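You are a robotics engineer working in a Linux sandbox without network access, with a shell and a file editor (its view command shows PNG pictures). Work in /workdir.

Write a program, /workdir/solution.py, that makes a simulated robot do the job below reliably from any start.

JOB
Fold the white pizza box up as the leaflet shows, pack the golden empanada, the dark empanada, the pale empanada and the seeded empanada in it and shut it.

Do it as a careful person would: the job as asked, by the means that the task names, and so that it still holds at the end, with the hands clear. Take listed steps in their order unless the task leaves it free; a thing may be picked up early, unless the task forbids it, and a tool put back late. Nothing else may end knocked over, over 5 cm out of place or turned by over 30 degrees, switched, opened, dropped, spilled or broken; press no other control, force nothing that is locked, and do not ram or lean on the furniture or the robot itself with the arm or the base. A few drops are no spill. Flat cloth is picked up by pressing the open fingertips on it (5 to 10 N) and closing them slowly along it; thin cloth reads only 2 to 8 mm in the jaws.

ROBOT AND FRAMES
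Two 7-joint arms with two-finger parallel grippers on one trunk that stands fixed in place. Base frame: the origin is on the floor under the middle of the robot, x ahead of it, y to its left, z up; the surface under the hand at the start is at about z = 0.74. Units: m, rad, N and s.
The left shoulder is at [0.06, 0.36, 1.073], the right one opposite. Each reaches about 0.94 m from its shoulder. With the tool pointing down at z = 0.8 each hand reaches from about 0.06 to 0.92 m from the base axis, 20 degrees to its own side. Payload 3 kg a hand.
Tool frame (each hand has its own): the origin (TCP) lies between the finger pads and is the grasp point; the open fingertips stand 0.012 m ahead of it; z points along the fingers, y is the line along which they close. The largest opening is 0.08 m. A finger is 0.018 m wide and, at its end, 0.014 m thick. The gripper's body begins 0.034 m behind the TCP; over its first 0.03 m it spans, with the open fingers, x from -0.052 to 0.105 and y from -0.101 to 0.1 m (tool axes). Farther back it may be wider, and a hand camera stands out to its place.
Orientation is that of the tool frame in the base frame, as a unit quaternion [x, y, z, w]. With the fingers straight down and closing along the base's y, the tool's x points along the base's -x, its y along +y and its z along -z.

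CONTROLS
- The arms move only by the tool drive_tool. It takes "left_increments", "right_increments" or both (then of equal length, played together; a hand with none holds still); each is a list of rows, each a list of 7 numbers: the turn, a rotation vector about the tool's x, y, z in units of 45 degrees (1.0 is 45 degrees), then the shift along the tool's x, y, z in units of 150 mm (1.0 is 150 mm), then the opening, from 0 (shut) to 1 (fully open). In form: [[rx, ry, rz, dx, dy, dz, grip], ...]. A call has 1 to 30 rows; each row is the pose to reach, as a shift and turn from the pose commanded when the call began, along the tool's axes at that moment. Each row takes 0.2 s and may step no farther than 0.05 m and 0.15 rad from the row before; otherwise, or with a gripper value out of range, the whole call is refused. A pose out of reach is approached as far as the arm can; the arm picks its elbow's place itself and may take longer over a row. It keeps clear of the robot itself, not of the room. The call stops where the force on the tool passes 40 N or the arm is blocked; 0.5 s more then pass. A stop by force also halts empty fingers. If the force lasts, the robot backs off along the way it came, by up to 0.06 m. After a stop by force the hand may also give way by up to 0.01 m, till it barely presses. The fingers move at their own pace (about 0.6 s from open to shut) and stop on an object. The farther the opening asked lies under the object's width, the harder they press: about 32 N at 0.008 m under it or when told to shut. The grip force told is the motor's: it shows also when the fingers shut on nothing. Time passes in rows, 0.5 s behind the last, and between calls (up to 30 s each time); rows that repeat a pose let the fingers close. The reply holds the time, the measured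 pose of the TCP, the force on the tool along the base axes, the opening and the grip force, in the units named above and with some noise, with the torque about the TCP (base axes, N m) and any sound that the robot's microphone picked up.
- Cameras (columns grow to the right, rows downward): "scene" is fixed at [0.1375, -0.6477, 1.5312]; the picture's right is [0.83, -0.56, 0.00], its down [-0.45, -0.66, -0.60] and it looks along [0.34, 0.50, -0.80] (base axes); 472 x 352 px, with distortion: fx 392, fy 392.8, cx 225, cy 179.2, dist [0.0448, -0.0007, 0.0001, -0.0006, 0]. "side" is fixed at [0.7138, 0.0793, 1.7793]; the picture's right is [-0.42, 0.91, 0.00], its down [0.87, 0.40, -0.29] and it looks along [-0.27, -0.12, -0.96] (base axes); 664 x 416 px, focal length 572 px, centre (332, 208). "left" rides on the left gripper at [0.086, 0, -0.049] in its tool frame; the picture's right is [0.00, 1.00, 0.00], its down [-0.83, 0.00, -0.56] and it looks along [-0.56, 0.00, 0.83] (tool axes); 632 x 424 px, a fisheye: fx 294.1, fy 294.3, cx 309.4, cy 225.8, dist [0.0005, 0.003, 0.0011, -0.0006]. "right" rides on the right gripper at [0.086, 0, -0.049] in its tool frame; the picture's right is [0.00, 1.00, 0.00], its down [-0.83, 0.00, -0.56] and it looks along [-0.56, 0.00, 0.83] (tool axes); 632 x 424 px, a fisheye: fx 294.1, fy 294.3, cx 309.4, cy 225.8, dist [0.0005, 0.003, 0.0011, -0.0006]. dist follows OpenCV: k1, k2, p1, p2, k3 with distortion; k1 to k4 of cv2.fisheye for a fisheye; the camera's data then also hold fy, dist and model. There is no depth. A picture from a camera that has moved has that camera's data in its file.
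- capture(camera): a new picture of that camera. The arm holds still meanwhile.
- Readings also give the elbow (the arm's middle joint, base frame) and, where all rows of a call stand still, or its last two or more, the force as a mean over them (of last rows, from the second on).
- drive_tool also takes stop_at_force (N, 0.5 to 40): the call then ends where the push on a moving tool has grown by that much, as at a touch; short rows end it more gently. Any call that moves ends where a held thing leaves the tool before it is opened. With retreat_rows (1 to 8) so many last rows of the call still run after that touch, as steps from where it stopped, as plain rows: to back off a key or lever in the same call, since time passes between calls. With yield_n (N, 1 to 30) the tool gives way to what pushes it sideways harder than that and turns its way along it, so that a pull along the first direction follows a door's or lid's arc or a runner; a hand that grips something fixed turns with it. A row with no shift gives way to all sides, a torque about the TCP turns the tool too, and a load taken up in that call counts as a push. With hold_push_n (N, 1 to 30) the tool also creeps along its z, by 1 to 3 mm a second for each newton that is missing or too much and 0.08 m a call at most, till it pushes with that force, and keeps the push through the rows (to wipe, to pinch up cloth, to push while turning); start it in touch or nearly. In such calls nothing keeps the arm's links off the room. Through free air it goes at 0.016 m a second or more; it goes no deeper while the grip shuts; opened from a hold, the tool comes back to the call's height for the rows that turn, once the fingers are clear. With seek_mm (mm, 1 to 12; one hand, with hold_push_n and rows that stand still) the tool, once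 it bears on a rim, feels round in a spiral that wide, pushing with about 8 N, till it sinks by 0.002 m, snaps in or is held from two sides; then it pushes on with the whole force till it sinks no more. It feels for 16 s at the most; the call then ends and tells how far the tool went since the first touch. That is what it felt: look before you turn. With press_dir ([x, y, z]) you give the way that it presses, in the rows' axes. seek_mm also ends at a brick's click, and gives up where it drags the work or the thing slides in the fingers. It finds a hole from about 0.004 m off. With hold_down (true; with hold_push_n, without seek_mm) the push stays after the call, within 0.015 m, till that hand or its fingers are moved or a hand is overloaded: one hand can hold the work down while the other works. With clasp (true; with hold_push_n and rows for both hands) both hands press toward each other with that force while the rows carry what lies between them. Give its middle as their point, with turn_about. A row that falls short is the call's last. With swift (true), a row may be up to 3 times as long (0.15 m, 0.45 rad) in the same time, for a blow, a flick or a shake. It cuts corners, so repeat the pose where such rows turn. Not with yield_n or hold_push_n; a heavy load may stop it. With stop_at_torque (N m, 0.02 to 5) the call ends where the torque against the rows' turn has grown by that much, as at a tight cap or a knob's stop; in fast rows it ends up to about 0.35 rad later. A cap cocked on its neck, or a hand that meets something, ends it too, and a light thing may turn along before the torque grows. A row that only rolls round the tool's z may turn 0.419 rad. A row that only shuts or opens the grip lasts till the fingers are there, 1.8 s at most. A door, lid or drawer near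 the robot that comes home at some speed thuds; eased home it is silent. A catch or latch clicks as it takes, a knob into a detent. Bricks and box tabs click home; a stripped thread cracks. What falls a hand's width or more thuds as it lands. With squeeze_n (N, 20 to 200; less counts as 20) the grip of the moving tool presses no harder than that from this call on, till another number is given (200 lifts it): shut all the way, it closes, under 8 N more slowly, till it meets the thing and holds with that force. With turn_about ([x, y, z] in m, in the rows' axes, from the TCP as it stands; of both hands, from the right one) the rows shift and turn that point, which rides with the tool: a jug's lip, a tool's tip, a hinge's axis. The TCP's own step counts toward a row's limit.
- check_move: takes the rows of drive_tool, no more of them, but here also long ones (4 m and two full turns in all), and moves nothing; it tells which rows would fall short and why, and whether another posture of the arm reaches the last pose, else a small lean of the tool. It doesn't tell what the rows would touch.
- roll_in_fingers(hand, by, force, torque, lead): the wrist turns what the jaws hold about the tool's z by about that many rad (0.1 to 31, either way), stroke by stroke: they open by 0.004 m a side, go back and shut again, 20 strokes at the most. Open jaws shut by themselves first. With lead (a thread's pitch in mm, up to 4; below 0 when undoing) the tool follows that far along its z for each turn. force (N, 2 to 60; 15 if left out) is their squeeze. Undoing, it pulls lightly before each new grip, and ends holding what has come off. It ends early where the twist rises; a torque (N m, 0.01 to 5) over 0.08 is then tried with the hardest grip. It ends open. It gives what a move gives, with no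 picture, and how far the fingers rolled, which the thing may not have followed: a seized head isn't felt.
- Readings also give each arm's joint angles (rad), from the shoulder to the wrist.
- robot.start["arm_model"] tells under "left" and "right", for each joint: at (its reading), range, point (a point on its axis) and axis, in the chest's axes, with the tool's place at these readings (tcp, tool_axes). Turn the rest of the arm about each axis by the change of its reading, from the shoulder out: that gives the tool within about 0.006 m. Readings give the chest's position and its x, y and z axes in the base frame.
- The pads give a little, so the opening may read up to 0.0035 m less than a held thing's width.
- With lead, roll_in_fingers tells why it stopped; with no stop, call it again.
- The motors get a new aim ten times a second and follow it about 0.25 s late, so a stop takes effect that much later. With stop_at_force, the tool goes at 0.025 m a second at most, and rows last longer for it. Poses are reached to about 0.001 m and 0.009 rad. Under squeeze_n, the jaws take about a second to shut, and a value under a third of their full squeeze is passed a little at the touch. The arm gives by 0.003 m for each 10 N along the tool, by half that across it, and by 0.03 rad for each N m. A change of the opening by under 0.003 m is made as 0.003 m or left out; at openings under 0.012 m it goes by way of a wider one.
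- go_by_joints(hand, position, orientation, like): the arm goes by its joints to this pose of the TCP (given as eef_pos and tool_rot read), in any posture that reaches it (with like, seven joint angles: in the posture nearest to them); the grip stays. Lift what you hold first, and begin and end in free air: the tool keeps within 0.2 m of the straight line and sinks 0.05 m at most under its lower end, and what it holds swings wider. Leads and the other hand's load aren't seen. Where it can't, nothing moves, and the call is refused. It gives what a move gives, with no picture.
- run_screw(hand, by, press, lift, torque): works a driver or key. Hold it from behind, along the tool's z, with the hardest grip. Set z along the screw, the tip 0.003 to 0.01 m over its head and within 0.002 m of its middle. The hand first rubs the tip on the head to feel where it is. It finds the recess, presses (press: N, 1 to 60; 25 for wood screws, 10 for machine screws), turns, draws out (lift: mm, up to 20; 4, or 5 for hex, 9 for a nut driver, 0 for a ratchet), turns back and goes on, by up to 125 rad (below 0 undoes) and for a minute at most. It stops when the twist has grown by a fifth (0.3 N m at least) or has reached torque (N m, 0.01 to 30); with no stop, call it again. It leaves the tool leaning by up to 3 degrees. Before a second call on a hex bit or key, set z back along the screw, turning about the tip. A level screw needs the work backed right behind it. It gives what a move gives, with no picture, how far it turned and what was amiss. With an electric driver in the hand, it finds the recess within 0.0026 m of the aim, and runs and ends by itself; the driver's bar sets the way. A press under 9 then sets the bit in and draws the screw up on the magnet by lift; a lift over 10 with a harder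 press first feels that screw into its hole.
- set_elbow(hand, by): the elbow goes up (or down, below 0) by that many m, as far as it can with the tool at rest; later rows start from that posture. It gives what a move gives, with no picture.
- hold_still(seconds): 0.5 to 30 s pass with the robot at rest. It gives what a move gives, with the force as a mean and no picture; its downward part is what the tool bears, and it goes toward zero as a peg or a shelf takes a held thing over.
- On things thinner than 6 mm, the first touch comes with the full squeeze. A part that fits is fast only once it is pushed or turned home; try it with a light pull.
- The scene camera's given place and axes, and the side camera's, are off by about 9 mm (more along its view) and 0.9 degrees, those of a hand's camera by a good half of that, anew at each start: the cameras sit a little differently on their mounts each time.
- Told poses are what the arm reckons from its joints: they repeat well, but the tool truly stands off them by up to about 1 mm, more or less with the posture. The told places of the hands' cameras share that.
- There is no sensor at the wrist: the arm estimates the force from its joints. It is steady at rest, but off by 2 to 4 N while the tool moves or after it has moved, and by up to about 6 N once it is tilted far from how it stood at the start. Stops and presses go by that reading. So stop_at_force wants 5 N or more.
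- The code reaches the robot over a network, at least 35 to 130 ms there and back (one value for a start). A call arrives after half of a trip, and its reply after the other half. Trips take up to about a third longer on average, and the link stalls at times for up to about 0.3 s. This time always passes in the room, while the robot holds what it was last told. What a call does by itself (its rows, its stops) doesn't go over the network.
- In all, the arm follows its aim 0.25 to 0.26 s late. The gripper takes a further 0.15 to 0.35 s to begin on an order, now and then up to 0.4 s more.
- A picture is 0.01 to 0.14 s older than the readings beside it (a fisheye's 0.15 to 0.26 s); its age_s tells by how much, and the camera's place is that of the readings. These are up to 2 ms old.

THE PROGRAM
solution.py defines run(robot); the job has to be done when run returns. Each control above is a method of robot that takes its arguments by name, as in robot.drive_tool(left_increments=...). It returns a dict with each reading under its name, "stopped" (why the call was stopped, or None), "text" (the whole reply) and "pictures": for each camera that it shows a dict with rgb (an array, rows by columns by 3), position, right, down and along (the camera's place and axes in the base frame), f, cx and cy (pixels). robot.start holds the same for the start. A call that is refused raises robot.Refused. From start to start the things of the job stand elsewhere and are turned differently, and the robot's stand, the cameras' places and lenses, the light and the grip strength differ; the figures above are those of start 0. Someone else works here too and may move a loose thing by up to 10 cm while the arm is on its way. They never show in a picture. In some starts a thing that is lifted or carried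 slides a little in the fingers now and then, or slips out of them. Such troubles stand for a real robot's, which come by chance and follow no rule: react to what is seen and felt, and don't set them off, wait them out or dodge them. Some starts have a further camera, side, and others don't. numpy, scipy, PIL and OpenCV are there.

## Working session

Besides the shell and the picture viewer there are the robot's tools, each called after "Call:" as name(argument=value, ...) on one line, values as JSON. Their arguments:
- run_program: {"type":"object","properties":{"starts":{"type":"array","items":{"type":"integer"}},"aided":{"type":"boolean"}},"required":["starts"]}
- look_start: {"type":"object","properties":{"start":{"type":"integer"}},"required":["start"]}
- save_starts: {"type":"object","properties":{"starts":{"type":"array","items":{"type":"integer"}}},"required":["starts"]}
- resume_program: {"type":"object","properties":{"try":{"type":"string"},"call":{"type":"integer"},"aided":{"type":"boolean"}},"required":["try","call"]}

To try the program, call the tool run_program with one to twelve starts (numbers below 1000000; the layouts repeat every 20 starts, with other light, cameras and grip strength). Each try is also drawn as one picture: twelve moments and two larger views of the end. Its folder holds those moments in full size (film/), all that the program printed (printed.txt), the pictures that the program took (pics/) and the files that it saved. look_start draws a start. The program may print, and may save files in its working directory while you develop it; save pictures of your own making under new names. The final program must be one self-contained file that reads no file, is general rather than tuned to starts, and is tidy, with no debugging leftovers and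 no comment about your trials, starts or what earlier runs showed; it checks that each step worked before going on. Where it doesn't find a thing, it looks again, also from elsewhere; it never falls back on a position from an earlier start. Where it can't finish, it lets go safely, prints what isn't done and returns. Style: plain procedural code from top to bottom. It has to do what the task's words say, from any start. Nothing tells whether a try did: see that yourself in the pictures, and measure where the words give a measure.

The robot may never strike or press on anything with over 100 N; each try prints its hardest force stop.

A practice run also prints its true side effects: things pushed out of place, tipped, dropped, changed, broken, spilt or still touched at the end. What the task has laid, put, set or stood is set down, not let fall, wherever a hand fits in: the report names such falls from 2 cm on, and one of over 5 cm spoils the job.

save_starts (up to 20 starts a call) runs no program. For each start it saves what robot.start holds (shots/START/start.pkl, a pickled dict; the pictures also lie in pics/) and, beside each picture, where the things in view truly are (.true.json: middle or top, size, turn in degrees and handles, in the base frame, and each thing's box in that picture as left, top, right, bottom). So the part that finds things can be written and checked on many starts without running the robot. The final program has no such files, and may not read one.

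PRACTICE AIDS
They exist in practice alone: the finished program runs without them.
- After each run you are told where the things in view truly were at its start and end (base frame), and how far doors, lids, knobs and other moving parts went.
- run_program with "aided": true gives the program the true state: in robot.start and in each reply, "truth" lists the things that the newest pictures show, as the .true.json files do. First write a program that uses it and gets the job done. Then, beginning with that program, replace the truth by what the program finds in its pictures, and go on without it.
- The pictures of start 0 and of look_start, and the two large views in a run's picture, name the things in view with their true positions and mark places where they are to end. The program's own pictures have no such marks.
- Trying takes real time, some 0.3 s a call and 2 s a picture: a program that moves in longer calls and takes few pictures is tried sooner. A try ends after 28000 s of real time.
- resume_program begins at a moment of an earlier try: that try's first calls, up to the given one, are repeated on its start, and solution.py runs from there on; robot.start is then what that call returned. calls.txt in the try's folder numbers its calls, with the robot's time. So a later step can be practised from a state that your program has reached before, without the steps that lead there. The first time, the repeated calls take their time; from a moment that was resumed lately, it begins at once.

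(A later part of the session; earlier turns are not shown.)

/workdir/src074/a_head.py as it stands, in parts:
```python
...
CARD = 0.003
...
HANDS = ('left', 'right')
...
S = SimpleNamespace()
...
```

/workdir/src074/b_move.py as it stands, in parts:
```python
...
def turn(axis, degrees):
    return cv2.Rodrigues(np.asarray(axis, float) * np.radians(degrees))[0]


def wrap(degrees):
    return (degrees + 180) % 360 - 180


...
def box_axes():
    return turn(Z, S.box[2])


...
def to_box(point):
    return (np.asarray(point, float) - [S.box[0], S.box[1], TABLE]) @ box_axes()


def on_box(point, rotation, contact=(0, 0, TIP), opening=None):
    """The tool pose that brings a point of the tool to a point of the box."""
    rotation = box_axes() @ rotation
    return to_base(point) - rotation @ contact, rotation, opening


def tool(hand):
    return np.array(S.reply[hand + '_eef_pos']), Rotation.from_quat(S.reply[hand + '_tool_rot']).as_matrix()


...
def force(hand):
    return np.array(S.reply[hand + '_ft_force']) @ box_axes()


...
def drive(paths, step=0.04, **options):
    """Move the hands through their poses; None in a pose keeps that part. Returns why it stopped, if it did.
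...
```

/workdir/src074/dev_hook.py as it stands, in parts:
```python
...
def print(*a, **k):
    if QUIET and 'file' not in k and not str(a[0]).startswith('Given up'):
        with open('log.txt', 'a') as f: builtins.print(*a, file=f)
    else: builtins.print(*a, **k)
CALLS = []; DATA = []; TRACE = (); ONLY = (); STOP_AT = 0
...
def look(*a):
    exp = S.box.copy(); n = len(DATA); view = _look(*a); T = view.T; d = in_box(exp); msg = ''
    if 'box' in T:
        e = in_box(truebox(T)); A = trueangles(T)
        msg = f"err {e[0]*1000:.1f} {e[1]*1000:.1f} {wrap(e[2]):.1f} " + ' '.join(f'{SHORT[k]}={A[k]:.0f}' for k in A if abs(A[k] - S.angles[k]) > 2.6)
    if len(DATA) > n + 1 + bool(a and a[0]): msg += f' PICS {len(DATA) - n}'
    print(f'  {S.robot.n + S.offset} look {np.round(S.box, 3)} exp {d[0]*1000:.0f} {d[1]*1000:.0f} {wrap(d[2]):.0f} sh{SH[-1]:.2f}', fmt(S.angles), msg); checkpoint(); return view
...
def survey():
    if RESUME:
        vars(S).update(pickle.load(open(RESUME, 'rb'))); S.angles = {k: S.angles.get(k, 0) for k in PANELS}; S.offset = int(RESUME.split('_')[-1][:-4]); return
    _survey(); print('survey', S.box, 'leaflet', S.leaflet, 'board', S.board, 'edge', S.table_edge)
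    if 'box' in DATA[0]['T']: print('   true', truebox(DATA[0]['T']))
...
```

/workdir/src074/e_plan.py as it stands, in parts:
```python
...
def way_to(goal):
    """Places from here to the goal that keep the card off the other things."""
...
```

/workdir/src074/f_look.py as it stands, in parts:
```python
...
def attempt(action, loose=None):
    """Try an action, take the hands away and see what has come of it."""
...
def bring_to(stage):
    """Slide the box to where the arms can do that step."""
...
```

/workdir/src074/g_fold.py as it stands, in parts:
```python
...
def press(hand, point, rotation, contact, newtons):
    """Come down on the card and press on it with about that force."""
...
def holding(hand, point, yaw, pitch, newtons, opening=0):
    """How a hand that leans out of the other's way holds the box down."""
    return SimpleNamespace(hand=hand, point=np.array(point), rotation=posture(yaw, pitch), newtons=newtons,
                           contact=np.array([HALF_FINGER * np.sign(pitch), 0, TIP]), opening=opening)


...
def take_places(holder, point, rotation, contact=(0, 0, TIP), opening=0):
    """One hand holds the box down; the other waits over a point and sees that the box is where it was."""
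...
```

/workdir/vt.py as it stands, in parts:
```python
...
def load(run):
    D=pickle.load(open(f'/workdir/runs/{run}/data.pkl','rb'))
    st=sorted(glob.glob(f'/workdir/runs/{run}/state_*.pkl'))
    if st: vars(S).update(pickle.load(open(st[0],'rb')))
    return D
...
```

```bash
cd /workdir && grep -l "does not slide" runs/07[1-8]*/log.txt runs/07[5-6]*/printed.txt 2>/dev/null; grep -h -B3 "does not slide" runs/07[1-4]*/log.txt | cut -c1-220 | head -60; for f in runs/07[56]*/printed.txt; do echo "$f: $(tr '\n' ';' < $f | cut -c1-200)"; done
```

```text
runs/074_start53/log.txt
runs/075_start105/printed.txt
runs/076_start118/printed.txt
runs/076_start125/printed.txt
  42 look [  0.436  -0.14  166.792] exp 0 0 0 sh0.98  err 0.3 2.6 -0.1 
[42] slide [  0.465  -0.2   152.   ]
   !52 stopped in row 5 (left hand): the force on the tool passed its limit at 40 N (the readings are from after the stop) ['attempt', '<lambda>', 'g', 'slide']
the box does not slide
runs/075_start100/printed.txt: 
runs/075_start101/printed.txt: 
runs/075_start102/printed.txt: the box has moved;the empanada has moved;the box has moved;
runs/075_start103/printed.txt: the box has moved;
runs/075_start104/printed.txt: 
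runs/075_start105/printed.txt: the box does not slide;
runs/075_start106/printed.txt: the box has moved;
runs/075_start107/printed.txt: the empanada has moved;
runs/075_start108/printed.txt: the box has moved;
runs/075_start109/printed.txt: the box has moved;the empanada has slipped out;the empanada has slipped out;the box has moved;
runs/075_start110/printed.txt: 
runs/075_start111/printed.txt: the box has moved;
runs/076_start112/printed.txt: the empanada has moved;
runs/076_start113/printed.txt: 
runs/076_start114/printed.txt: a move of the left hand has stopped in row 23 (right hand): the force on the tool passed its limit at 40 N (the readings are from after the stop); the commanded pose is now the measured one;the empana
runs/076_start115/printed.txt: the empanada is no longer there;the empanada has slipped out;
runs/076_start116/printed.txt: the box has moved;
runs/076_start117/printed.txt: the empanada is no longer there;
runs/076_start118/printed.txt: the box does not slide;the box has moved;
runs/076_start119/printed.txt: 
runs/076_start125/printed.txt: the box does not slide;the box does not slide;the box does not slide;the empanada has slipped out;the box has moved;
runs/076_start129/printed.txt: the box has moved;the box has moved;
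runs/076_start132/printed.txt: the empanada has slipped out;the empanada had to be pushed clear first;
runs/076_start137/printed.txt: 
```

```bash
cd /workdir && cat cl.py; python3 cl.py 074_start53 left 44 55; python3 cl.py 074_start53 right 44 55; python3 - <<'E'
import pickle,numpy as np
np.set_printoptions(precision=3,suppress=True,linewidth=200)
C=pickle.load(open('runs/074_start53/calls.pkl','rb'))
for c in C[48:54]:
    r=c['r']; print(c['n'],c['name'],c['stack'][-3:],round(r['time'],1),np.array(r['left_joint angles']),np.array(r['left_elbow']),np.array(r['left_torque']))
    if c['n']==52: print(np.array(c['kw']['left_increments'])[:8]*[45,45,45,150,150,150,80])
E
```

```text
import pickle,sys,numpy as np
from scipy.spatial.transform import Rotation as R
np.set_printoptions(precision=3,suppress=True,linewidth=220)
C=pickle.load(open(f'/workdir/runs/{sys.argv[1]}/calls.pkl','rb')); h=sys.argv[2]; a,b=int(sys.argv[3]),int(sys.argv[4])
for c in C:
    if a<=c['n']<=b:
        r=c['r']; M=R.from_quat(r[h+'_tool_rot']).as_matrix()
        print(c['n'],c['name'][:5],[s for s in c['stack'] if s not in('drive','move','g')][-2:],np.array(r[h+'_eef_pos']),f"yaw{np.degrees(np.arctan2(M[1,0],M[0,0]))%360:.0f}",'f',np.round(r[h+'_ft_force']).astype(int),f"w{r[h+'_width']*1000:.1f}/{r[h+'_grasp_force']:.1f}",'q',np.round(r[h+'_joint angles'],2),'e',np.round(r[h+'_elbow'],2),(c['extra'] or [''])[0][:40])
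44 drive ['fly', 'reach'] [ 0.376 -0.029  0.827] yaw187 f [0 0 0] w0.0/24.2 q [ 0.26  0.39  0.58  2.37 -0.46  0.49  1.34] e [0.23 0.27 1.34] 
45 drive ['press', 'come_down'] [ 0.376 -0.028  0.76 ] yaw187 f [-2  0  1] w0.0/24.9 q [ 0.37  0.56  0.43  2.31 -0.65  0.38  1.48] e [0.26 0.24 1.3 ] 
46 drive ['take_places', 'press'] [ 0.376 -0.029  0.754] yaw187 f [-1  0  3] w0.0/24.1 q [ 0.38  0.58  0.42  2.31 -0.66  0.37  1.48] e [0.27 0.24 1.3 ] 
47 drive ['take_places', 'press'] [ 0.376 -0.029  0.754] yaw187 f [-2  2  9] w0.0/24.4 q [ 0.38  0.58  0.41  2.31 -0.66  0.37  1.48] e [0.27 0.24 1.3 ] 
48 hold_ ['snap', 'wait'] [ 0.376 -0.029  0.754] yaw187 f [-2  2  9] w0.0/24.1 q [ 0.38  0.58  0.41  2.31 -0.66  0.37  1.48] e [0.27 0.24 1.3 ] 
50 drive ['press', 'come_down'] [ 0.376 -0.029  0.754] yaw187 f [-2  2  9] w0.0/24.5 q [ 0.38  0.58  0.41  2.31 -0.66  0.37  1.48] e [0.27 0.24 1.3 ] 
51 drive ['slide', 'press'] [ 0.376 -0.029  0.754] yaw187 f [-2  1  8] w0.0/24.3 q [ 0.38  0.58  0.41  2.31 -0.66  0.37  1.48] e [0.27 0.24 1.3 ] 
52 drive ['<lambda>', 'slide'] [ 0.382 -0.033  0.755] yaw186 f [ 0 -1  1] w0.8/0.0 q [ 0.38  0.59  0.42  2.28 -0.65  0.38  1.46] e [0.27 0.24 1.29] stopped in row 5 (left hand): the force 
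53 drive ['let_go', 'rise'] [ 0.382 -0.033  0.755] yaw186 f [ 0 -2  0] w0.0/0.1 q [ 0.38  0.59  0.42  2.28 -0.65  0.38  1.46] e [0.27 0.24 1.29] 
54 drive ['let_go', 'rise'] [ 0.382 -0.033  0.872] yaw186 f [ 0  0 -1] w0.0/0.1 q [ 0.18  0.29  0.68  2.37 -0.33  0.58  1.23] e [0.2  0.28 1.36] 
55 drive ['fly', 'reach'] [0.4  0.36 1.04] yaw180 f [ 1 -1  2] w0.0/0.1 q [-0.18 -0.64  0.18  2.74  0.12  1.03 -0.1 ] e [-0.06  0.32  1.38] 
44 drive ['fly', 'reach'] [ 0.495 -0.251  0.827] yaw187 f [1 1 0] w0.0/24.1 q [ 0.15  0.22  0.08  2.57 -0.05  0.36  0.15] e [ 0.2  -0.33  1.36] 
45 drive ['press', 'come_down'] [ 0.495 -0.251  0.827] yaw187 f [1 1 1] w0.0/24.8 q [ 0.15  0.22  0.08  2.57 -0.05  0.36  0.15] e [ 0.2  -0.33  1.36] 
46 drive ['take_places', 'press'] [ 0.495 -0.251  0.827] yaw187 f [1 1 1] w0.0/24.1 q [ 0.15  0.22  0.08  2.57 -0.05  0.36  0.15] e [ 0.2  -0.33  1.36] 
47 drive ['take_places', 'press'] [ 0.495 -0.251  0.827] yaw187 f [1 1 1] w0.0/23.9 q [ 0.15  0.22  0.08  2.57 -0.05  0.36  0.15] e [ 0.2  -0.33  1.36] 
48 hold_ ['snap', 'wait'] [ 0.495 -0.251  0.827] yaw187 f [1 1 1] w0.0/23.8 q [ 0.15  0.22  0.08  2.57 -0.05  0.36  0.15] e [ 0.2  -0.33  1.36] 
50 drive ['press', 'come_down'] [ 0.496 -0.251  0.76 ] yaw187 f [0 0 0] w0.0/24.6 q [ 0.18  0.42  0.04  2.52 -0.09  0.2   0.18] e [ 0.26 -0.32  1.33] 
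51 drive ['slide', 'press'] [ 0.496 -0.251  0.756] yaw187 f [-2  0  6] w0.0/24.5 q [ 0.18  0.44  0.04  2.52 -0.09  0.19  0.18] e [ 0.26 -0.32  1.32] 
52 drive ['<lambda>', 'slide'] [ 0.497 -0.258  0.756] yaw186 f [0 1 0] w0.0/24.0 q [ 0.18  0.44  0.04  2.52 -0.09  0.18  0.19] e [ 0.26 -0.32  1.33] stopped in row 5 (left hand): the force 
53 drive ['let_go', 'rise'] [ 0.497 -0.258  0.871] yaw186 f [1 0 1] w0.0/23.9 q [ 0.13  0.09  0.09  2.58 -0.02  0.47  0.14] e [ 0.17 -0.34  1.38] 
54 drive ['let_go', 'rise'] [ 0.497 -0.258  0.872] yaw186 f [0 0 0] w0.0/24.2 q [ 0.13  0.09  0.09  2.58 -0.02  0.48  0.14] e [ 0.17 -0.34  1.38] 
55 drive ['fly', 'reach'] [ 0.497 -0.258  0.872] yaw186 f [0 1 0] w0.0/24.6 q [ 0.13  0.09  0.09  2.58 -0.02  0.48  0.14] e [ 0.17 -0.34  1.38] 
63 drive_tool ['reach', 'move', 'drive'] 107.6 [-0.15  -0.63   0.15   2.744  0.101  1.026 -0.082] [-0.057  0.33   1.376] [-0.1  -0.02 -0.01]
64 drive_tool ['reach', 'move', 'drive'] 111.2 [ 0.265  0.405  0.576  2.346 -0.466  0.496  1.335] [0.23  0.267 1.336] [0.01 0.   0.04]
65 drive_tool ['come_down', 'move', 'drive'] 114.4 [ 0.374  0.578  0.431  2.288 -0.644  0.391  1.464] [0.267 0.242 1.297] [-0.01 -0.1   0.01]
66 drive_tool ['press', 'move', 'drive'] 115.6 [ 0.384  0.592  0.419  2.281 -0.654  0.38   1.471] [0.269 0.24  1.293] [ 0.   -0.12 -0.01]
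67 drive_tool ['press', 'move', 'drive'] 116.4 [ 0.384  0.592  0.417  2.281 -0.654  0.38   1.471] [0.269 0.239 1.293] [ 0.01 -0.11 -0.02]
68 hold_still ['check_box', 'snap', 'wait'] 117.5 [ 0.384  0.592  0.417  2.281 -0.654  0.38   1.471] [0.269 0.239 1.293] [ 0.02 -0.1  -0.02]
```

```bash
cd /workdir && cat src/dev_x.py; cat src/dev_truth.py | head -20; head -8 src/dev_g.py; cat > src/dev_s.py <<'E'
QUIET = True
VARIANTS = {'A': (0.003, 0, 6, 0), 'B': (0.0018, 0, 6, 0), 'C': (0.003, 0.02, 6, 0), 'D': (0.003, 0, 6, 12)}
def slide_x(way, step, opening, newtons, pitch):
    twist = 180 - (way[0, 2] + way[-1, 2]) / 2
    left, right = (turn(Z, twist) @ (s * 0.045, -s * 0.118, CARD) for s in (1, -1))
    hl, hr = holding('left', left, twist, pitch, newtons, opening), holding('right', right, twist, pitch, newtons, opening)
    take_places(hl, right, hr.rotation, hr.contact, opening)
    press('right', right, hr.rotation, hr.contact, newtons)
    f0 = [force(h)[2] for h in HANDS]
    grips = {hand: (to_box(S.aim[hand][0]), box_axes().T @ S.aim[hand][1]) for hand in HANDS}
    paths = {hand: [] for hand in HANDS}
    for S.box in way[1:]:
        for hand in HANDS:
            paths[hand].append(on_box(*grips[hand], contact=(0, 0, 0)))
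    n, t, p0 = len(CALLS), S.reply['time'], [tool(h)[0] for h in HANDS]
    stop = drive(paths, step=step)
    d = max(np.linalg.norm(tool(h)[0] - p) for h, p in zip(HANDS, p0))
    return f"{d * 1000:.0f} {S.reply['time'] - t:.1f} {f0[0]:.0f} {f0[1]:.0f} {'STOP ' + stop[:60] if stop else 'ok'}"
def do_job(to_do):
    survey(); look(); rng = np.random.default_rng(int(S.box[2] * 1000))
    bring_to('near wall')
    home = S.box.copy(); out = []
    for trial in range(28):
        v = 'ABCD'[(trial + trial // 4) % 4]
        goal = home + (rng.uniform(-0.03, 0.0), rng.uniform(-0.05, 0.0), rng.uniform(25, 45)) if trial % 2 == 0 else home
        way = way_to(goal); way = way[np.abs(way[:, 2] - way[0, 2]) < 55]
        res = ['none']
        attempt(lambda: res.__setitem__(0, slide_x(way, *VARIANTS[v])))
        print('TRIAL', v, f"{np.linalg.norm((S.box - way[-1])[:2]) * 1000:.0f} {wrap(S.box[2] - way[-1][2]):.1f}", res[0])
E
./build.sh dev dev_s.py
```

```text
QUIET = True
def full_truth(view):
    T = dict(view.T)
    for cam in ('scene', 'left'):
        if len(trueangles(T)) < 14 or 'box' not in T: T = {**named(S.robot.capture(camera=cam)['truth']), **T}
    view.rec['T'] = T
    return T
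def measure(view):
    T = full_truth(view); b = truebox(T); d = in_box(b); S.box = b; S.angles.update(trueangles(T))
    print('   look', b, 'off', np.round(d[:2] * 1000, 1), round(wrap(d[2]), 1), fmt(S.angles), 'miss', [SHORT[k] for k in SHORT if k not in trueangles(T)] or '')
def check_box(hand):
    view = snap(hand)
    if 'box' not in view.T: print('   check: no box in truth'); return
    d = in_box(truebox(view.T))
    if np.abs(d[:2]).max() > 0.003 or abs(wrap(d[2])) > 1.5: raise Trouble(f'the box has moved {d}')
QUIET = True
def do_job(to_do):
    S.mount = {h: np.zeros(6) for h in HANDS}; S.table_edge = 0.2
    park('right', 0.26)
    T = view_from('left', (0.5, 0.22), 0.42).T
    b = T['serving board']; S.board = np.array([*b['centre'][:2], b['yaw']]); S.box = np.array([5., 5, 180])
    rng = np.random.default_rng(int(b['centre'][0] * 1e4))
    def now(name):
1548 solution.py
```

Call:
run_program(starts=[65,85,78,98,73,93,60,61,62,63], aided=true)

```text
start 65: the program ran to its end; ended at 1258 s after 616 calls; force stops 0; side effects: none; picture: runs/079_start65/film.png
truly, at the start (base frame, m): white pizza box middle [0.459, -0.329, 0.741], turned 15.0 degrees; golden empanada middle [0.533, 0.225, 0.767], turned 49.0 degrees; white pizza box inside top [0.458, -0.327, 0.743], turned 15.0 degrees; dark empanada middle [0.598, 0.179, 0.767], turned 56.0 degrees; pale empanada middle [0.607, 0.322, 0.767], turned 58.0 degrees; seeded empanada middle [0.67, 0.273, 0.767], turned 51.0 degrees; white pizza box right back ear middle [0.55, -0.183, 0.741], turned to 0.0 degrees (shut 90.0, open 0.0); white pizza box right side middle [0.581, -0.295, 0.741], turned to 0.0 degrees (shut 90.0, open 0.0); white pizza box back wall middle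 [0.428, -0.216, 0.741], turned to -0.0 degrees (shut 90.0, open 0.0); white pizza box right lid wing middle [0.51, -0.074, 0.741], turned to 0.0 degrees (shut 90.0, open 0.0); white pizza box right front ear middle [0.612, -0.409, 0.741], turned to -0.0 degrees (shut 90.0, open 0.0); white pizza box lid middle [0.398, -0.108, 0.741], turned to 0.0 degrees (shut 90.0, open 0.0); serving board middle [0.603, 0.247, 0.747], turned -37.0 degrees; white pizza box front wall middle [0.49, -0.442, 0.741], turned to -0.0 degrees (shut 90.0, open 0.0); leaflet middle [0.838, -0.195, 0.873], turned -89.0 degrees; white pizza box wall top middle [0.497, -0.47, 0.741], turned to -0.0 degrees (shut 90.0, open 0.0)
truly, at the end (base frame, m): white pizza box middle [0.493, -0.217, 0.742], turned 142.0 degrees; golden empanada middle [0.533, 0.225, 0.767], turned 49.0 degrees; white pizza box inside top [0.492, -0.219, 0.743], turned 142.0 degrees; dark empanada middle [0.598, 0.179, 0.767], turned 56.0 degrees; pale empanada middle [0.607, 0.322, 0.767], turned 58.0 degrees; seeded empanada middle [0.67, 0.273, 0.767], turned 51.0 degrees; white pizza box back wall middle [0.421, -0.31, 0.741], turned to 0.0 degrees (shut 90.0, open 0.0); white pizza box left side middle [0.594, -0.296, 0.742], turned to 0.0 degrees (shut 90.0, open 0.0); white pizza box left back ear middle [0.522, -0.388, 0.742], turned to 0.0 degrees (shut 90.0, open 0.0); white pizza box lid middle [0.352, -0.398, 0.741], turned to 0.0 degrees (shut 90.0, open 0.0); white pizza box front wall middle [0.565, -0.125, 0.742], turned to -0.0 degrees (shut 90.0, open 0.0); white pizza box left lid wing middle [0.442, -0.473, 0.742], turned to 0.0 degrees (shut 90.0, open 0.0); white pizza box left front ear middle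 [0.666, -0.203, 0.742], turned to 0.0 degrees (shut 90.0, open 0.0); white pizza box right side middle [0.393, -0.139, 0.742], turned to 0.0 degrees (shut 90.0, open 0.0); white pizza box right back ear middle [0.321, -0.231, 0.742], turned to 0.0 degrees (shut 90.0, open 0.0); white pizza box wall top middle [0.583, -0.102, 0.742], turned to 0.1 degrees (shut 90.0, open 0.0)
truly, parts that move: white pizza box right back ear turns from 90 (shut) to 0 (open) degrees: 0 at the start, 0 to 0 on the way, 0 at the end; white pizza box right side turns from 90 (shut) to 0 (open) degrees: 0 at the start, 0 to 0 on the way, 0 at the end; white pizza box back wall turns from 90 (shut) to 0 (open) degrees: -0 at the start, -0 to -0 on the way, 0 at the end; white pizza box right lid wing turns from 90 (shut) to 0 (open) degrees: 0 at the start, 0 to 0 on the way, 0 at the end; white pizza box right front ear turns from 90 (shut) to 0 (open) degrees: -0 at the start, -0 to 0.1 on the way, 0 at the end; white pizza box lid turns from 90 (shut) to 0 (open) degrees: 0 at the start, 0 to 0 on the way, 0 at the end; white pizza box front wall turns from 90 (shut) to 0 (open) degrees: -0 at the start, -0 to -0 on the way, -0 at the end; white pizza box wall top turns from 90 (shut) to 0 (open) degrees: -0 at the start, -0 to 0.1 on the way, 0.1 at the end

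start 85: the program ran to its end; ended at 1329 s after 635 calls; force stops 1, the hardest at 40 N; side effects: none; picture: runs/079_start85/film.png
truly, at the start (base frame, m): white pizza box middle [0.459, -0.329, 0.741], turned 15.0 degrees; golden empanada middle [0.533, 0.225, 0.767], turned 49.0 degrees; white pizza box inside top [0.458, -0.327, 0.743], turned 15.0 degrees; dark empanada middle [0.598, 0.178, 0.767], turned 56.0 degrees; pale empanada middle [0.607, 0.322, 0.767], turned 58.0 degrees; seeded empanada middle [0.67, 0.272, 0.767], turned 51.0 degrees; white pizza box back wall middle [0.428, -0.216, 0.741], turned to -0.0 degrees (shut 90.0, open 0.0); serving board middle [0.604, 0.247, 0.747], turned -37.0 degrees; white pizza box right back ear middle [0.55, -0.183, 0.741], turned to 0.0 degrees (shut 90.0, open 0.0); white pizza box right side middle [0.581, -0.296, 0.741], turned to 0.0 degrees (shut 90.0, open 0.0); white pizza box lid middle [0.398, -0.108, 0.741], turned to 0.0 degrees (shut 90.0, open 0.0); white pizza box left back ear middle [0.305, -0.25, 0.741], turned to 0.0 degrees (shut 90.0, open 0.0); white pizza box right lid wing middle [0.51, -0.074, 0.741], turned to 0.0 degrees (shut 90.0, open 0.0); white pizza box left side middle [0.336, -0.363, 0.741], turned to 0.0 degrees (shut 90.0, open 0.0); white pizza box left lid wing middle [0.285, -0.135, 0.741], turned to 0.0 degrees (shut 90.0, open 0.0); white pizza box lid flap middle [0.37, -0.004, 0.741], turned to 0.0 degrees (shut 90.0, open 0.0)
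truly, at the end (base frame, m): white pizza box middle [0.48, -0.217, 0.742], turned 146.0 degrees; golden empanada middle [0.533, 0.225, 0.767], turned 49.0 degrees; white pizza box inside top [0.479, -0.218, 0.743], turned 146.0 degrees; dark empanada middle [0.598, 0.178, 0.767], turned 56.0 degrees; pale empanada middle [0.607, 0.322, 0.767], turned 58.0 degrees; seeded empanada middle [0.67, 0.272, 0.767], turned 51.0 degrees; white pizza box back wall middle [0.414, -0.314, 0.741], turned to 0.0 degrees (shut 90.0, open 0.0); white pizza box left back ear middle [0.52, -0.385, 0.742], turned to 0.0 degrees (shut 90.0, open 0.0); white pizza box left side middle [0.585, -0.288, 0.742], turned to 0.0 degrees (shut 90.0, open 0.0); white pizza box lid middle [0.352, -0.407, 0.741], turned to -0.0 degrees (shut 90.0, open 0.0); white pizza box left lid wing middle [0.447, -0.475, 0.742], turned to 0.0 degrees (shut 90.0, open 0.0); white pizza box front wall middle [0.546, -0.12, 0.742], turned to -0.0 degrees (shut 90.0, open 0.0); white pizza box left front ear middle [0.651, -0.191, 0.742], turned to 0.0 degrees (shut 90.0, open 0.0); white pizza box right back ear middle [0.31, -0.242, 0.742], turned to 0.1 degrees (shut 90.0, open 0.0); white pizza box right side middle [0.375, -0.146, 0.742], turned to 0.0 degrees (shut 90.0, open 0.0); white pizza box wall top middle [0.562, -0.096, 0.742], turned to 0.1 degrees (shut 90.0, open 0.0)
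truly, parts that move: white pizza box back wall turns from 90 (shut) to 0 (open) degrees: -0 at the start, -0 to -0 on the way, 0 at the end; white pizza box right back ear turns from 90 (shut) to 0 (open) degrees: 0 at the start, 0 to 0.1 on the way, 0.1 at the end; white pizza box right side turns from 90 (shut) to 0 (open) degrees: 0 at the start, 0 to 0 on the way, 0 at the end; white pizza box lid turns from 90 (shut) to 0 (open) degrees: 0 at the start, 0 to 0 on the way, -0 at the end; white pizza box left back ear turns from 90 (shut) to 0 (open) degrees: 0 at the start, 0 to 0.1 on the way, 0 at the end; white pizza box right lid wing turns from 90 (shut) to 0 (open) degrees: 0 at the start, 0 to 0 on the way, 0 at the end; white pizza box left side turns from 90 (shut) to 0 (open) degrees: 0 at the start, 0 to 0 on the way, 0 at the end; white pizza box left lid wing turns from 90 (shut) to 0 (open) degrees: 0 at the start, 0 to 0 on the way, 0 at the end

start 78: the program ran to its end; ended at 1173 s after 599 calls; force stops 0; side effects: none; picture: runs/079_start78/film.png
truly, at the start (base frame, m): white pizza box middle [0.542, -0.082, 0.741], turned 177.0 degrees; golden empanada middle [0.73, 0.349, 0.767], turned -169.0 degrees; white pizza box inside top [0.542, -0.084, 0.743], turned 177.0 degrees; dark empanada middle [0.708, 0.426, 0.767], turned -162.0 degrees; pale empanada middle [0.613, 0.318, 0.767], turned -160.0 degrees; seeded empanada middle [0.594, 0.396, 0.767], turned -167.0 degrees; white pizza box right side middle [0.415, -0.076, 0.741], turned to 0.0 degrees (shut 90.0, open 0.0); white pizza box front wall middle [0.548, 0.035, 0.741], turned to -0.0 degrees (shut 90.0, open 0.0); white pizza box right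 front ear middle [0.421, 0.042, 0.741], turned to -0.0 degrees (shut 90.0, open 0.0); white pizza box back wall middle [0.537, -0.199, 0.741], turned to -0.0 degrees (shut 90.0, open 0.0); white pizza box right back ear middle [0.41, -0.192, 0.741], turned to 0.0 degrees (shut 90.0, open 0.0); white pizza box wall top middle [0.549, 0.064, 0.741], turned to -0.0 degrees (shut 90.0, open 0.0); serving board middle [0.661, 0.375, 0.747], turned 105.0 degrees; white pizza box inner wall middle [0.551, 0.092, 0.741], turned to -0.0 degrees (shut 90.0, open 0.0); white pizza box left side middle [0.669, -0.088, 0.741], turned to 0.0 degrees (shut 90.0, open 0.0); white pizza box left front ear middle [0.675, 0.029, 0.741], turned to -0.0 degrees (shut 90.0, open 0.0)
truly, at the end (base frame, m): white pizza box middle [0.525, -0.197, 0.742], turned 160.0 degrees; golden empanada middle [0.73, 0.349, 0.767], turned -169.0 degrees; white pizza box inside top [0.524, -0.199, 0.743], turned 160.0 degrees; dark empanada middle [0.708, 0.426, 0.767], turned -162.0 degrees; pale empanada middle [0.613, 0.318, 0.767], turned -160.0 degrees; seeded empanada middle [0.594, 0.396, 0.767], turned -167.0 degrees; white pizza box back wall middle [0.484, -0.307, 0.742], turned to -0.0 degrees (shut 90.0, open 0.0); white pizza box left back ear middle [0.603, -0.351, 0.742], turned to 0.1 degrees (shut 90.0, open 0.0); white pizza box left side middle [0.644, -0.241, 0.742], turned to 0.0 degrees (shut 90.0, open 0.0); white pizza box lid middle [0.445, -0.412, 0.741], turned to 0.0 degrees (shut 90.0, open 0.0); white pizza box left lid wing middle [0.553, -0.456, 0.742], turned to 0.0 degrees (shut 90.0, open 0.0); white pizza box front wall middle [0.566, -0.087, 0.742], turned to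 -0.0 degrees (shut 90.0, open 0.0); white pizza box right back ear middle [0.365, -0.262, 0.742], turned to 0.0 degrees (shut 90.0, open 0.0); white pizza box left front ear middle [0.685, -0.131, 0.742], turned to 0.0 degrees (shut 90.0, open 0.0); white pizza box right side middle [0.406, -0.153, 0.742], turned to 0.0 degrees (shut 90.0, open 0.0); white pizza box wall top middle [0.576, -0.06, 0.742], turned to 0.1 degrees (shut 90.0, open 0.0)
truly, parts that move: white pizza box right side turns from 90 (shut) to 0 (open) degrees: 0 at the start, 0 to 0 on the way, 0 at the end; white pizza box front wall turns from 90 (shut) to 0 (open) degrees: -0 at the start, -0 to -0 on the way, -0 at the end; white pizza box right front ear turns from 90 (shut) to 0 (open) degrees: -0 at the start, -0 to -0 on the way, 0 at the end; white pizza box back wall turns from 90 (shut) to 0 (open) degrees: -0 at the start, -0 to -0 on the way, -0 at the end; white pizza box right back ear turns from 90 (shut) to 0 (open) degrees: 0 at the start, 0 to 0 on the way, 0 at the end; white pizza box wall top turns from 90 (shut) to 0 (open) degrees: -0 at the start, -0 to 0.1 on the way, 0.1 at the end; white pizza box inner wall turns from 90 (shut) to 0 (open) degrees: -0 at the start, -0 to -0 on the way, 0 at the end; white pizza box left side turns from 90 (shut) to 0 (open) degrees: 0 at the start, 0 to 0 on the way, 0 at the end

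start 98: the program ran to its end; ended at 1111 s after 576 calls; force stops 0; side effects: none; picture: runs/079_start98/film.png
truly, at the start (base frame, m): white pizza box middle [0.542, -0.082, 0.741], turned 177.0 degrees; golden empanada middle [0.73, 0.349, 0.767], turned -169.0 degrees; white pizza box inside top [0.542, -0.084, 0.743], turned 177.0 degrees; dark empanada middle [0.708, 0.426, 0.767], turned -162.0 degrees; pale empanada middle [0.613, 0.318, 0.767], turned -160.0 degrees; seeded empanada middle [0.594, 0.396, 0.767], turned -167.0 degrees; white pizza box left side middle [0.669, -0.088, 0.741], turned to 0.0 degrees (shut 90.0, open 0.0); white pizza box left back ear middle [0.663, -0.205, 0.741], turned to 0.0 degrees (shut 90.0, open 0.0); white pizza box back wall middle [0.537, -0.199, 0.741], turned to -0.0 degrees (shut 90.0, open 0.0); white pizza box left front ear middle [0.675, 0.029, 0.741], turned to -0.0 degrees (shut 90.0, open 0.0); white pizza box front wall middle [0.548, 0.035, 0.741], turned to -0.0 degrees (shut 90.0, open 0.0); white pizza box left lid wing middle [0.648, -0.32, 0.741], turned to 0.0 degrees (shut 90.0, open 0.0); white pizza box lid middle [0.531, -0.311, 0.741], turned to 0.0 degrees (shut 90.0, open 0.0); white pizza box wall top middle [0.549, 0.064, 0.741], turned to -0.0 degrees (shut 90.0, open 0.0); white pizza box right side middle [0.415, -0.076, 0.741], turned to 0.0 degrees (shut 90.0, open 0.0); white pizza box right back ear middle [0.41, -0.192, 0.741], turned to 0.0 degrees (shut 90.0, open 0.0)
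truly, at the end (base frame, m): white pizza box middle [0.528, -0.197, 0.742], turned 160.0 degrees; golden empanada middle [0.73, 0.349, 0.767], turned -169.0 degrees; white pizza box inside top [0.527, -0.199, 0.743], turned 160.0 degrees; dark empanada middle [0.708, 0.426, 0.767], turned -162.0 degrees; pale empanada middle [0.613, 0.318, 0.767], turned -160.0 degrees; seeded empanada middle [0.594, 0.396, 0.767], turned -167.0 degrees; white pizza box back wall middle [0.487, -0.307, 0.741], turned to 0.0 degrees (shut 90.0, open 0.0); white pizza box left back ear middle [0.606, -0.351, 0.742], turned to 0.0 degrees (shut 90.0, open 0.0); white pizza box left side middle [0.647, -0.241, 0.742], turned to 0.0 degrees (shut 90.0, open 0.0); white pizza box lid middle [0.448, -0.412, 0.741], turned to 0.0 degrees (shut 90.0, open 0.0); white pizza box left lid wing middle [0.557, -0.456, 0.742], turned to 0.0 degrees (shut 90.0, open 0.0); white pizza box front wall middle [0.569, -0.087, 0.741], turned to -0.0 degrees (shut 90.0, open 0.0); white pizza box right back ear middle [0.368, -0.263, 0.742], turned to 0.0 degrees (shut 90.0, open 0.0); white pizza box right side middle [0.409, -0.153, 0.742], turned to 0.0 degrees (shut 90.0, open 0.0); white pizza box left front ear middle [0.688, -0.131, 0.742], turned to 0.0 degrees (shut 90.0, open 0.0); white pizza box wall top middle [0.579, -0.06, 0.742], turned to 0.1 degrees (shut 90.0, open 0.0)
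truly, parts that move: white pizza box left side turns from 90 (shut) to 0 (open) degrees: 0 at the start, 0 to 0 on the way, 0 at the end; white pizza box left back ear turns from 90 (shut) to 0 (open) degrees: 0 at the start, 0 to 0.1 on the way, 0 at the end; white pizza box back wall turns from 90 (shut) to 0 (open) degrees: -0 at the start, -0 to -0 on the way, 0 at the end; white pizza box left front ear turns from 90 (shut) to 0 (open) degrees: -0 at the start, -0 to -0 on the way, 0 at the end; white pizza box front wall turns from 90 (shut) to 0 (open) degrees: -0 at the start, -0 to -0 on the way, -0 at the end; white pizza box left lid wing turns from 90 (shut) to 0 (open) degrees: 0 at the start, 0 to 0 on the way, 0 at the end; white pizza box lid turns from 90 (shut) to 0 (open) degrees: 0 at the start, 0 to 0 on the way, 0 at the end; white pizza box wall top turns from 90 (shut) to 0 (open) degrees: -0 at the start, -0 to 0.1 on the way, 0.1 at the end

start 73: the program ran to its end; ended at 1150 s after 603 calls; force stops 1, the hardest at 40 N; side effects: none; picture: runs/079_start73/film.png
truly, at the start (base frame, m): white pizza box middle [0.435, -0.142, 0.741], turned 167.0 degrees; golden empanada middle [0.428, 0.179, 0.767], turned 88.0 degrees; white pizza box inside top [0.434, -0.144, 0.743], turned 167.0 degrees; dark empanada middle [0.508, 0.183, 0.767], turned 95.0 degrees; pale empanada middle [0.425, 0.3, 0.767], turned 97.0 degrees; seeded empanada middle [0.505, 0.301, 0.767], turned 90.0 degrees; white pizza box left side middle [0.559, -0.171, 0.741], turned to 0.0 degrees (shut 90.0, open 0.0); white pizza box left front ear middle [0.585, -0.057, 0.741], turned to -0.0 degrees (shut 90.0, open 0.0); white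 pizza box front wall middle [0.462, -0.028, 0.741], turned to -0.0 degrees (shut 90.0, open 0.0); leaflet middle [0.798, -0.265, 0.873], turned -82.0 degrees; white pizza box wall top middle [0.468, 0.0, 0.741], turned to -0.0 degrees (shut 90.0, open 0.0); white pizza box left back ear middle [0.532, -0.285, 0.741], turned to 0.0 degrees (shut 90.0, open 0.0); white pizza box inner wall middle [0.475, 0.027, 0.741], turned to -0.0 degrees (shut 90.0, open 0.0); serving board middle [0.47, 0.24, 0.747], turned 2.0 degrees; white pizza box back wall middle [0.408, -0.257, 0.741], turned to -0.0 degrees (shut 90.0, open 0.0); white pizza box right side middle [0.311, -0.113, 0.741], turned to 0.0 degrees (shut 90.0, open 0.0)
truly, at the end (base frame, m): white pizza box middle [0.462, -0.197, 0.742], turned 159.0 degrees; golden empanada middle [0.428, 0.179, 0.767], turned 88.0 degrees; white pizza box inside top [0.461, -0.199, 0.743], turned 159.0 degrees; dark empanada middle [0.508, 0.183, 0.767], turned 95.0 degrees; pale empanada middle [0.425, 0.3, 0.767], turned 97.0 degrees; seeded empanada middle [0.505, 0.301, 0.767], turned 90.0 degrees; white pizza box back wall middle [0.42, -0.307, 0.741], turned to -0.0 degrees (shut 90.0, open 0.0); white pizza box left back ear middle [0.539, -0.352, 0.742], turned to 0.0 degrees (shut 90.0, open 0.0); white pizza box left side middle [0.581, -0.243, 0.742], turned to 0.0 degrees (shut 90.0, open 0.0); white pizza box lid middle [0.38, -0.411, 0.741], turned to 0.0 degrees (shut 90.0, open 0.0); white pizza box left lid wing middle [0.487, -0.456, 0.742], turned to 0.0 degrees (shut 90.0, open 0.0); white pizza box front wall middle [0.504, -0.088, 0.741], turned to 0.0 degrees (shut 90.0, open 0.0); white pizza box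 right back ear middle [0.302, -0.26, 0.742], turned to 0.0 degrees (shut 90.0, open 0.0); white pizza box left front ear middle [0.623, -0.133, 0.742], turned to 0.0 degrees (shut 90.0, open 0.0); white pizza box right side middle [0.343, -0.151, 0.742], turned to 0.0 degrees (shut 90.0, open 0.0); white pizza box wall top middle [0.515, -0.061, 0.742], turned to 0.1 degrees (shut 90.0, open 0.0)
truly, parts that move: white pizza box left side turns from 90 (shut) to 0 (open) degrees: 0 at the start, 0 to 0 on the way, 0 at the end; white pizza box left front ear turns from 90 (shut) to 0 (open) degrees: -0 at the start, -0 to -0 on the way, 0 at the end; white pizza box front wall turns from 90 (shut) to 0 (open) degrees: -0 at the start, -0 to -0 on the way, 0 at the end; white pizza box wall top turns from 90 (shut) to 0 (open) degrees: -0 at the start, -0 to 0.1 on the way, 0.1 at the end; white pizza box left back ear turns from 90 (shut) to 0 (open) degrees: 0 at the start, 0 to 0 on the way, 0 at the end; white pizza box inner wall turns from 90 (shut) to 0 (open) degrees: -0 at the start, -0 to -0 on the way, -0 at the end; white pizza box back wall turns from 90 (shut) to 0 (open) degrees: -0 at the start, -0 to -0 on the way, -0 at the end; white pizza box right side turns from 90 (shut) to 0 (open) degrees: 0 at the start, 0 to 0 on the way, 0 at the end

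start 93: the program ran to its end; ended at 1143 s after 576 calls; force stops 0; side effects: none; picture: runs/079_start93/film.png
truly, at the start (base frame, m): white pizza box middle [0.435, -0.142, 0.741], turned 167.0 degrees; golden empanada middle [0.428, 0.179, 0.767], turned 88.0 degrees; white pizza box inside top [0.434, -0.144, 0.743], turned 167.0 degrees; dark empanada middle [0.508, 0.183, 0.767], turned 95.0 degrees; pale empanada middle [0.425, 0.3, 0.767], turned 97.0 degrees; seeded empanada middle [0.505, 0.301, 0.767], turned 90.0 degrees; serving board middle [0.47, 0.24, 0.747], turned 2.0 degrees; white pizza box left front ear middle [0.585, -0.057, 0.741], turned to -0.0 degrees (shut 90.0, open 0.0); white pizza box left side middle [0.559, -0.171, 0.741], turned to 0.0 degrees (shut 90.0, open 0.0); white pizza box inner wall middle [0.475, 0.027, 0.741], turned to -0.0 degrees (shut 90.0, open 0.0); white pizza box front wall middle [0.462, -0.028, 0.741], turned to -0.0 degrees (shut 90.0, open 0.0); white pizza box wall top middle [0.468, 0.0, 0.741], turned to -0.0 degrees (shut 90.0, open 0.0); leaflet middle [0.798, -0.265, 0.873], turned -82.0 degrees; white pizza box left back ear middle [0.532, -0.285, 0.741], turned to 0.0 degrees (shut 90.0, open 0.0); white pizza box right front ear middle [0.338, 0.001, 0.741], turned to -0.0 degrees (shut 90.0, open 0.0); white pizza box back wall middle [0.408, -0.257, 0.741], turned to -0.0 degrees (shut 90.0, open 0.0)
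truly, at the end (base frame, m): white pizza box middle [0.464, -0.199, 0.742], turned 161.0 degrees; golden empanada middle [0.428, 0.179, 0.767], turned 88.0 degrees; white pizza box inside top [0.463, -0.2, 0.743], turned 161.0 degrees; dark empanada middle [0.508, 0.183, 0.767], turned 95.0 degrees; pale empanada middle [0.425, 0.3, 0.767], turned 97.0 degrees; seeded empanada middle [0.505, 0.301, 0.767], turned 90.0 degrees; white pizza box back wall middle [0.426, -0.31, 0.742], turned to -0.0 degrees (shut 90.0, open 0.0); white pizza box left back ear middle [0.547, -0.35, 0.742], turned to 0.1 degrees (shut 90.0, open 0.0); white pizza box left side middle [0.584, -0.239, 0.742], turned to 0.0 degrees (shut 90.0, open 0.0); white pizza box lid middle [0.391, -0.416, 0.741], turned to 0.0 degrees (shut 90.0, open 0.0); white pizza box left lid wing middle [0.5, -0.456, 0.742], turned to 0.1 degrees (shut 90.0, open 0.0); white pizza box right back ear middle [0.306, -0.269, 0.742], turned to 0.0 degrees (shut 90.0, open 0.0); white pizza box front wall middle [0.501, -0.087, 0.742], turned to -0.0 degrees (shut 90.0, open 0.0); white pizza box right side middle [0.343, -0.158, 0.742], turned to 0.0 degrees (shut 90.0, open 0.0); white pizza box left front ear middle [0.621, -0.128, 0.742], turned to 0.0 degrees (shut 90.0, open 0.0); white pizza box wall top middle [0.51, -0.06, 0.742], turned to 0.1 degrees (shut 90.0, open 0.0)
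truly, parts that move: white pizza box left front ear turns from 90 (shut) to 0 (open) degrees: -0 at the start, -0 to -0 on the way, 0 at the end; white pizza box left side turns from 90 (shut) to 0 (open) degrees: 0 at the start, 0 to 0 on the way, 0 at the end; white pizza box inner wall turns from 90 (shut) to 0 (open) degrees: -0 at the start, -0 to -0 on the way, -0 at the end; white pizza box front wall turns from 90 (shut) to 0 (open) degrees: -0 at the start, -0 to -0 on the way, -0 at the end; white pizza box wall top turns from 90 (shut) to 0 (open) degrees: -0 at the start, -0 to 0.1 on the way, 0.1 at the end; white pizza box left back ear turns from 90 (shut) to 0 (open) degrees: 0 at the start, 0 to 0.1 on the way, 0.1 at the end; white pizza box right front ear turns from 90 (shut) to 0 (open) degrees: -0 at the start, -0 to -0 on the way, 0 at the end; white pizza box back wall turns from 90 (shut) to 0 (open) degrees: -0 at the start, -0 to -0 on the way, -0 at the end

start 60: the program ran to its end; ended at 1099 s after 555 calls; force stops 0; side effects: none; picture: runs/079_start60/film.png
truly, at the start (base frame, m): white pizza box middle [0.485, -0.126, 0.741], turned 156.0 degrees; golden empanada middle [0.522, 0.342, 0.767], turned -68.0 degrees; white pizza box inside top [0.485, -0.127, 0.743], turned 156.0 degrees; dark empanada middle [0.451, 0.305, 0.767], turned -61.0 degrees; pale empanada middle [0.575, 0.232, 0.767], turned -59.0 degrees; seeded empanada middle [0.503, 0.198, 0.767], turned -66.0 degrees; leaflet middle [0.793, -0.141, 0.873], turned -92.0 degrees; serving board middle [0.51, 0.269, 0.747], turned -154.0 degrees; white pizza box left side middle [0.601, -0.178, 0.741], turned to 0.0 degrees (shut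 90.0, open 0.0); white pizza box left front ear middle [0.649, -0.071, 0.741], turned to -0.0 degrees (shut 90.0, open 0.0); white pizza box left back ear middle [0.553, -0.285, 0.741], turned to 0.0 degrees (shut 90.0, open 0.0); white pizza box front wall middle [0.534, -0.019, 0.741], turned to -0.0 degrees (shut 90.0, open 0.0); white pizza box wall top middle [0.545, 0.007, 0.741], turned to -0.0 degrees (shut 90.0, open 0.0); white pizza box back wall middle [0.437, -0.233, 0.741], turned to -0.0 degrees (shut 90.0, open 0.0); white pizza box inner wall middle [0.557, 0.033, 0.741], turned to -0.0 degrees (shut 90.0, open 0.0); white pizza box right front ear middle [0.418, 0.034, 0.741], turned to -0.0 degrees (shut 90.0, open 0.0)
truly, at the end (base frame, m): white pizza box middle [0.485, -0.128, 0.742], turned 160.0 degrees; golden empanada middle [0.522, 0.342, 0.767], turned -68.0 degrees; white pizza box inside top [0.484, -0.13, 0.743], turned 160.0 degrees; dark empanada middle [0.451, 0.305, 0.767], turned -61.0 degrees; pale empanada middle [0.575, 0.232, 0.767], turned -59.0 degrees; seeded empanada middle [0.503, 0.198, 0.767], turned -66.0 degrees; white pizza box back wall middle [0.444, -0.238, 0.742], turned to -0.0 degrees (shut 90.0, open 0.0); white pizza box left back ear middle [0.563, -0.282, 0.742], turned to 0.1 degrees (shut 90.0, open 0.0); white pizza box left side middle [0.604, -0.173, 0.742], turned to 0.0 degrees (shut 90.0, open 0.0); white pizza box lid middle [0.405, -0.343, 0.741], turned to 0.0 degrees (shut 90.0, open 0.0); white pizza box left lid wing middle [0.513, -0.387, 0.742], turned to 0.0 degrees (shut 90.0, open 0.0); white pizza box front wall middle [0.526, -0.018, 0.741], turned to -0.0 degrees (shut 90.0, open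 0.0); white pizza box right back ear middle [0.325, -0.193, 0.742], turned to 0.0 degrees (shut 90.0, open 0.0); white pizza box left front ear middle [0.645, -0.063, 0.742], turned to 0.0 degrees (shut 90.0, open 0.0); white pizza box right side middle [0.366, -0.084, 0.742], turned to 0.0 degrees (shut 90.0, open 0.0); leaflet middle [0.793, -0.141, 0.873], turned -92.0 degrees
truly, parts that move: white pizza box left side turns from 90 (shut) to 0 (open) degrees: 0 at the start, 0 to 0 on the way, 0 at the end; white pizza box left front ear turns from 90 (shut) to 0 (open) degrees: -0 at the start, -0 to -0 on the way, 0 at the end; white pizza box left back ear turns from 90 (shut) to 0 (open) degrees: 0 at the start, 0 to 0.1 on the way, 0.1 at the end; white pizza box front wall turns from 90 (shut) to 0 (open) degrees: -0 at the start, -0 to -0 on the way, -0 at the end; white pizza box wall top turns from 90 (shut) to 0 (open) degrees: -0 at the start, -0 to 0.1 on the way, 0.1 at the end; white pizza box back wall turns from 90 (shut) to 0 (open) degrees: -0 at the start, -0 to -0 on the way, -0 at the end; white pizza box inner wall turns from 90 (shut) to 0 (open) degrees: -0 at the start, -0 to -0 on the way, 0 at the end; white pizza box right front ear turns from 90 (shut) to 0 (open) degrees: -0 at the start, -0 to -0 on the way, 0 at the end

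start 61: the program ran to its end; ended at 1201 s after 599 calls; force stops 0; side effects: none; picture: runs/079_start61/film.png
truly, at the start (base frame, m): white pizza box middle [0.455, -0.273, 0.741], turned 171.0 degrees; golden empanada middle [0.431, 0.119, 0.767], turned 117.0 degrees; white pizza box inside top [0.455, -0.275, 0.743], turned 171.0 degrees; dark empanada middle [0.499, 0.161, 0.767], turned 124.0 degrees; pale empanada middle [0.37, 0.224, 0.767], turned 126.0 degrees; seeded empanada middle [0.439, 0.263, 0.767], turned 119.0 degrees; white pizza box left side middle [0.581, -0.292, 0.741], turned to 0.0 degrees (shut 90.0, open 0.0); white pizza box left back ear middle [0.563, -0.408, 0.741], turned to 0.0 degrees (shut 90.0, open 0.0); leaflet middle [0.791, -0.179, 0.873], turned -92.0 degrees; white pizza box left front ear middle [0.598, -0.176, 0.741], turned to -0.0 degrees (shut 90.0, open 0.0); serving board middle [0.438, 0.192, 0.747], turned 31.0 degrees; white pizza box back wall middle [0.438, -0.389, 0.741], turned to -0.0 degrees (shut 90.0, open 0.0); white pizza box left lid wing middle [0.536, -0.521, 0.741], turned to 0.0 degrees (shut 90.0, open 0.0); white pizza box front wall middle [0.473, -0.157, 0.741], turned to -0.0 degrees (shut 90.0, open 0.0); white pizza box wall top middle [0.477, -0.129, 0.741], turned to -0.0 degrees (shut 90.0, open 0.0); white pizza box lid middle [0.421, -0.5, 0.741], turned to 0.0 degrees (shut 90.0, open 0.0)
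truly, at the end (base frame, m): white pizza box middle [0.445, -0.211, 0.742], turned 159.0 degrees; golden empanada middle [0.431, 0.119, 0.767], turned 117.0 degrees; white pizza box inside top [0.444, -0.212, 0.743], turned 159.0 degrees; dark empanada middle [0.499, 0.161, 0.767], turned 124.0 degrees; pale empanada middle [0.37, 0.224, 0.767], turned 126.0 degrees; seeded empanada middle [0.439, 0.263, 0.767], turned 119.0 degrees; white pizza box back wall middle [0.403, -0.321, 0.741], turned to 0.0 degrees (shut 90.0, open 0.0); white pizza box left back ear middle [0.522, -0.365, 0.742], turned to 0.1 degrees (shut 90.0, open 0.0); white pizza box left side middle [0.564, -0.256, 0.742], turned to 0.0 degrees (shut 90.0, open 0.0); white pizza box lid middle [0.364, -0.425, 0.741], turned to 0.0 degrees (shut 90.0, open 0.0); white pizza box left lid wing middle [0.472, -0.47, 0.742], turned to 0.0 degrees (shut 90.0, open 0.0); white pizza box front wall middle [0.486, -0.101, 0.742], turned to -0.0 degrees (shut 90.0, open 0.0); white pizza box left front ear middle [0.605, -0.146, 0.742], turned to 0.0 degrees (shut 90.0, open 0.0); white pizza box right back ear middle [0.285, -0.275, 0.742], turned to 0.0 degrees (shut 90.0, open 0.0); white pizza box right side middle [0.326, -0.166, 0.742], turned to 0.0 degrees (shut 90.0, open 0.0); white pizza box wall top middle [0.496, -0.074, 0.742], turned to 0.1 degrees (shut 90.0, open 0.0)
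truly, parts that move: white pizza box left side turns from 90 (shut) to 0 (open) degrees: 0 at the start, 0 to 0 on the way, 0 at the end; white pizza box left back ear turns from 90 (shut) to 0 (open) degrees: 0 at the start, 0 to 0.1 on the way, 0.1 at the end; white pizza box left front ear turns from 90 (shut) to 0 (open) degrees: -0 at the start, -0 to -0 on the way, 0 at the end; white pizza box back wall turns from 90 (shut) to 0 (open) degrees: -0 at the start, -0 to -0 on the way, 0 at the end; white pizza box left lid wing turns from 90 (shut) to 0 (open) degrees: 0 at the start, 0 to 0 on the way, 0 at the end; white pizza box front wall turns from 90 (shut) to 0 (open) degrees: -0 at the start, -0 to -0 on the way, -0 at the end; white pizza box wall top turns from 90 (shut) to 0 (open) degrees: -0 at the start, -0 to 0.1 on the way, 0.1 at the end; white pizza box lid turns from 90 (shut) to 0 (open) degrees: 0 at the start, 0 to 0 on the way, 0 at the end

start 62: the program ran to its end; ended at 1132 s after 562 calls; force stops 0; side effects: none; picture: runs/079_start62/film.png
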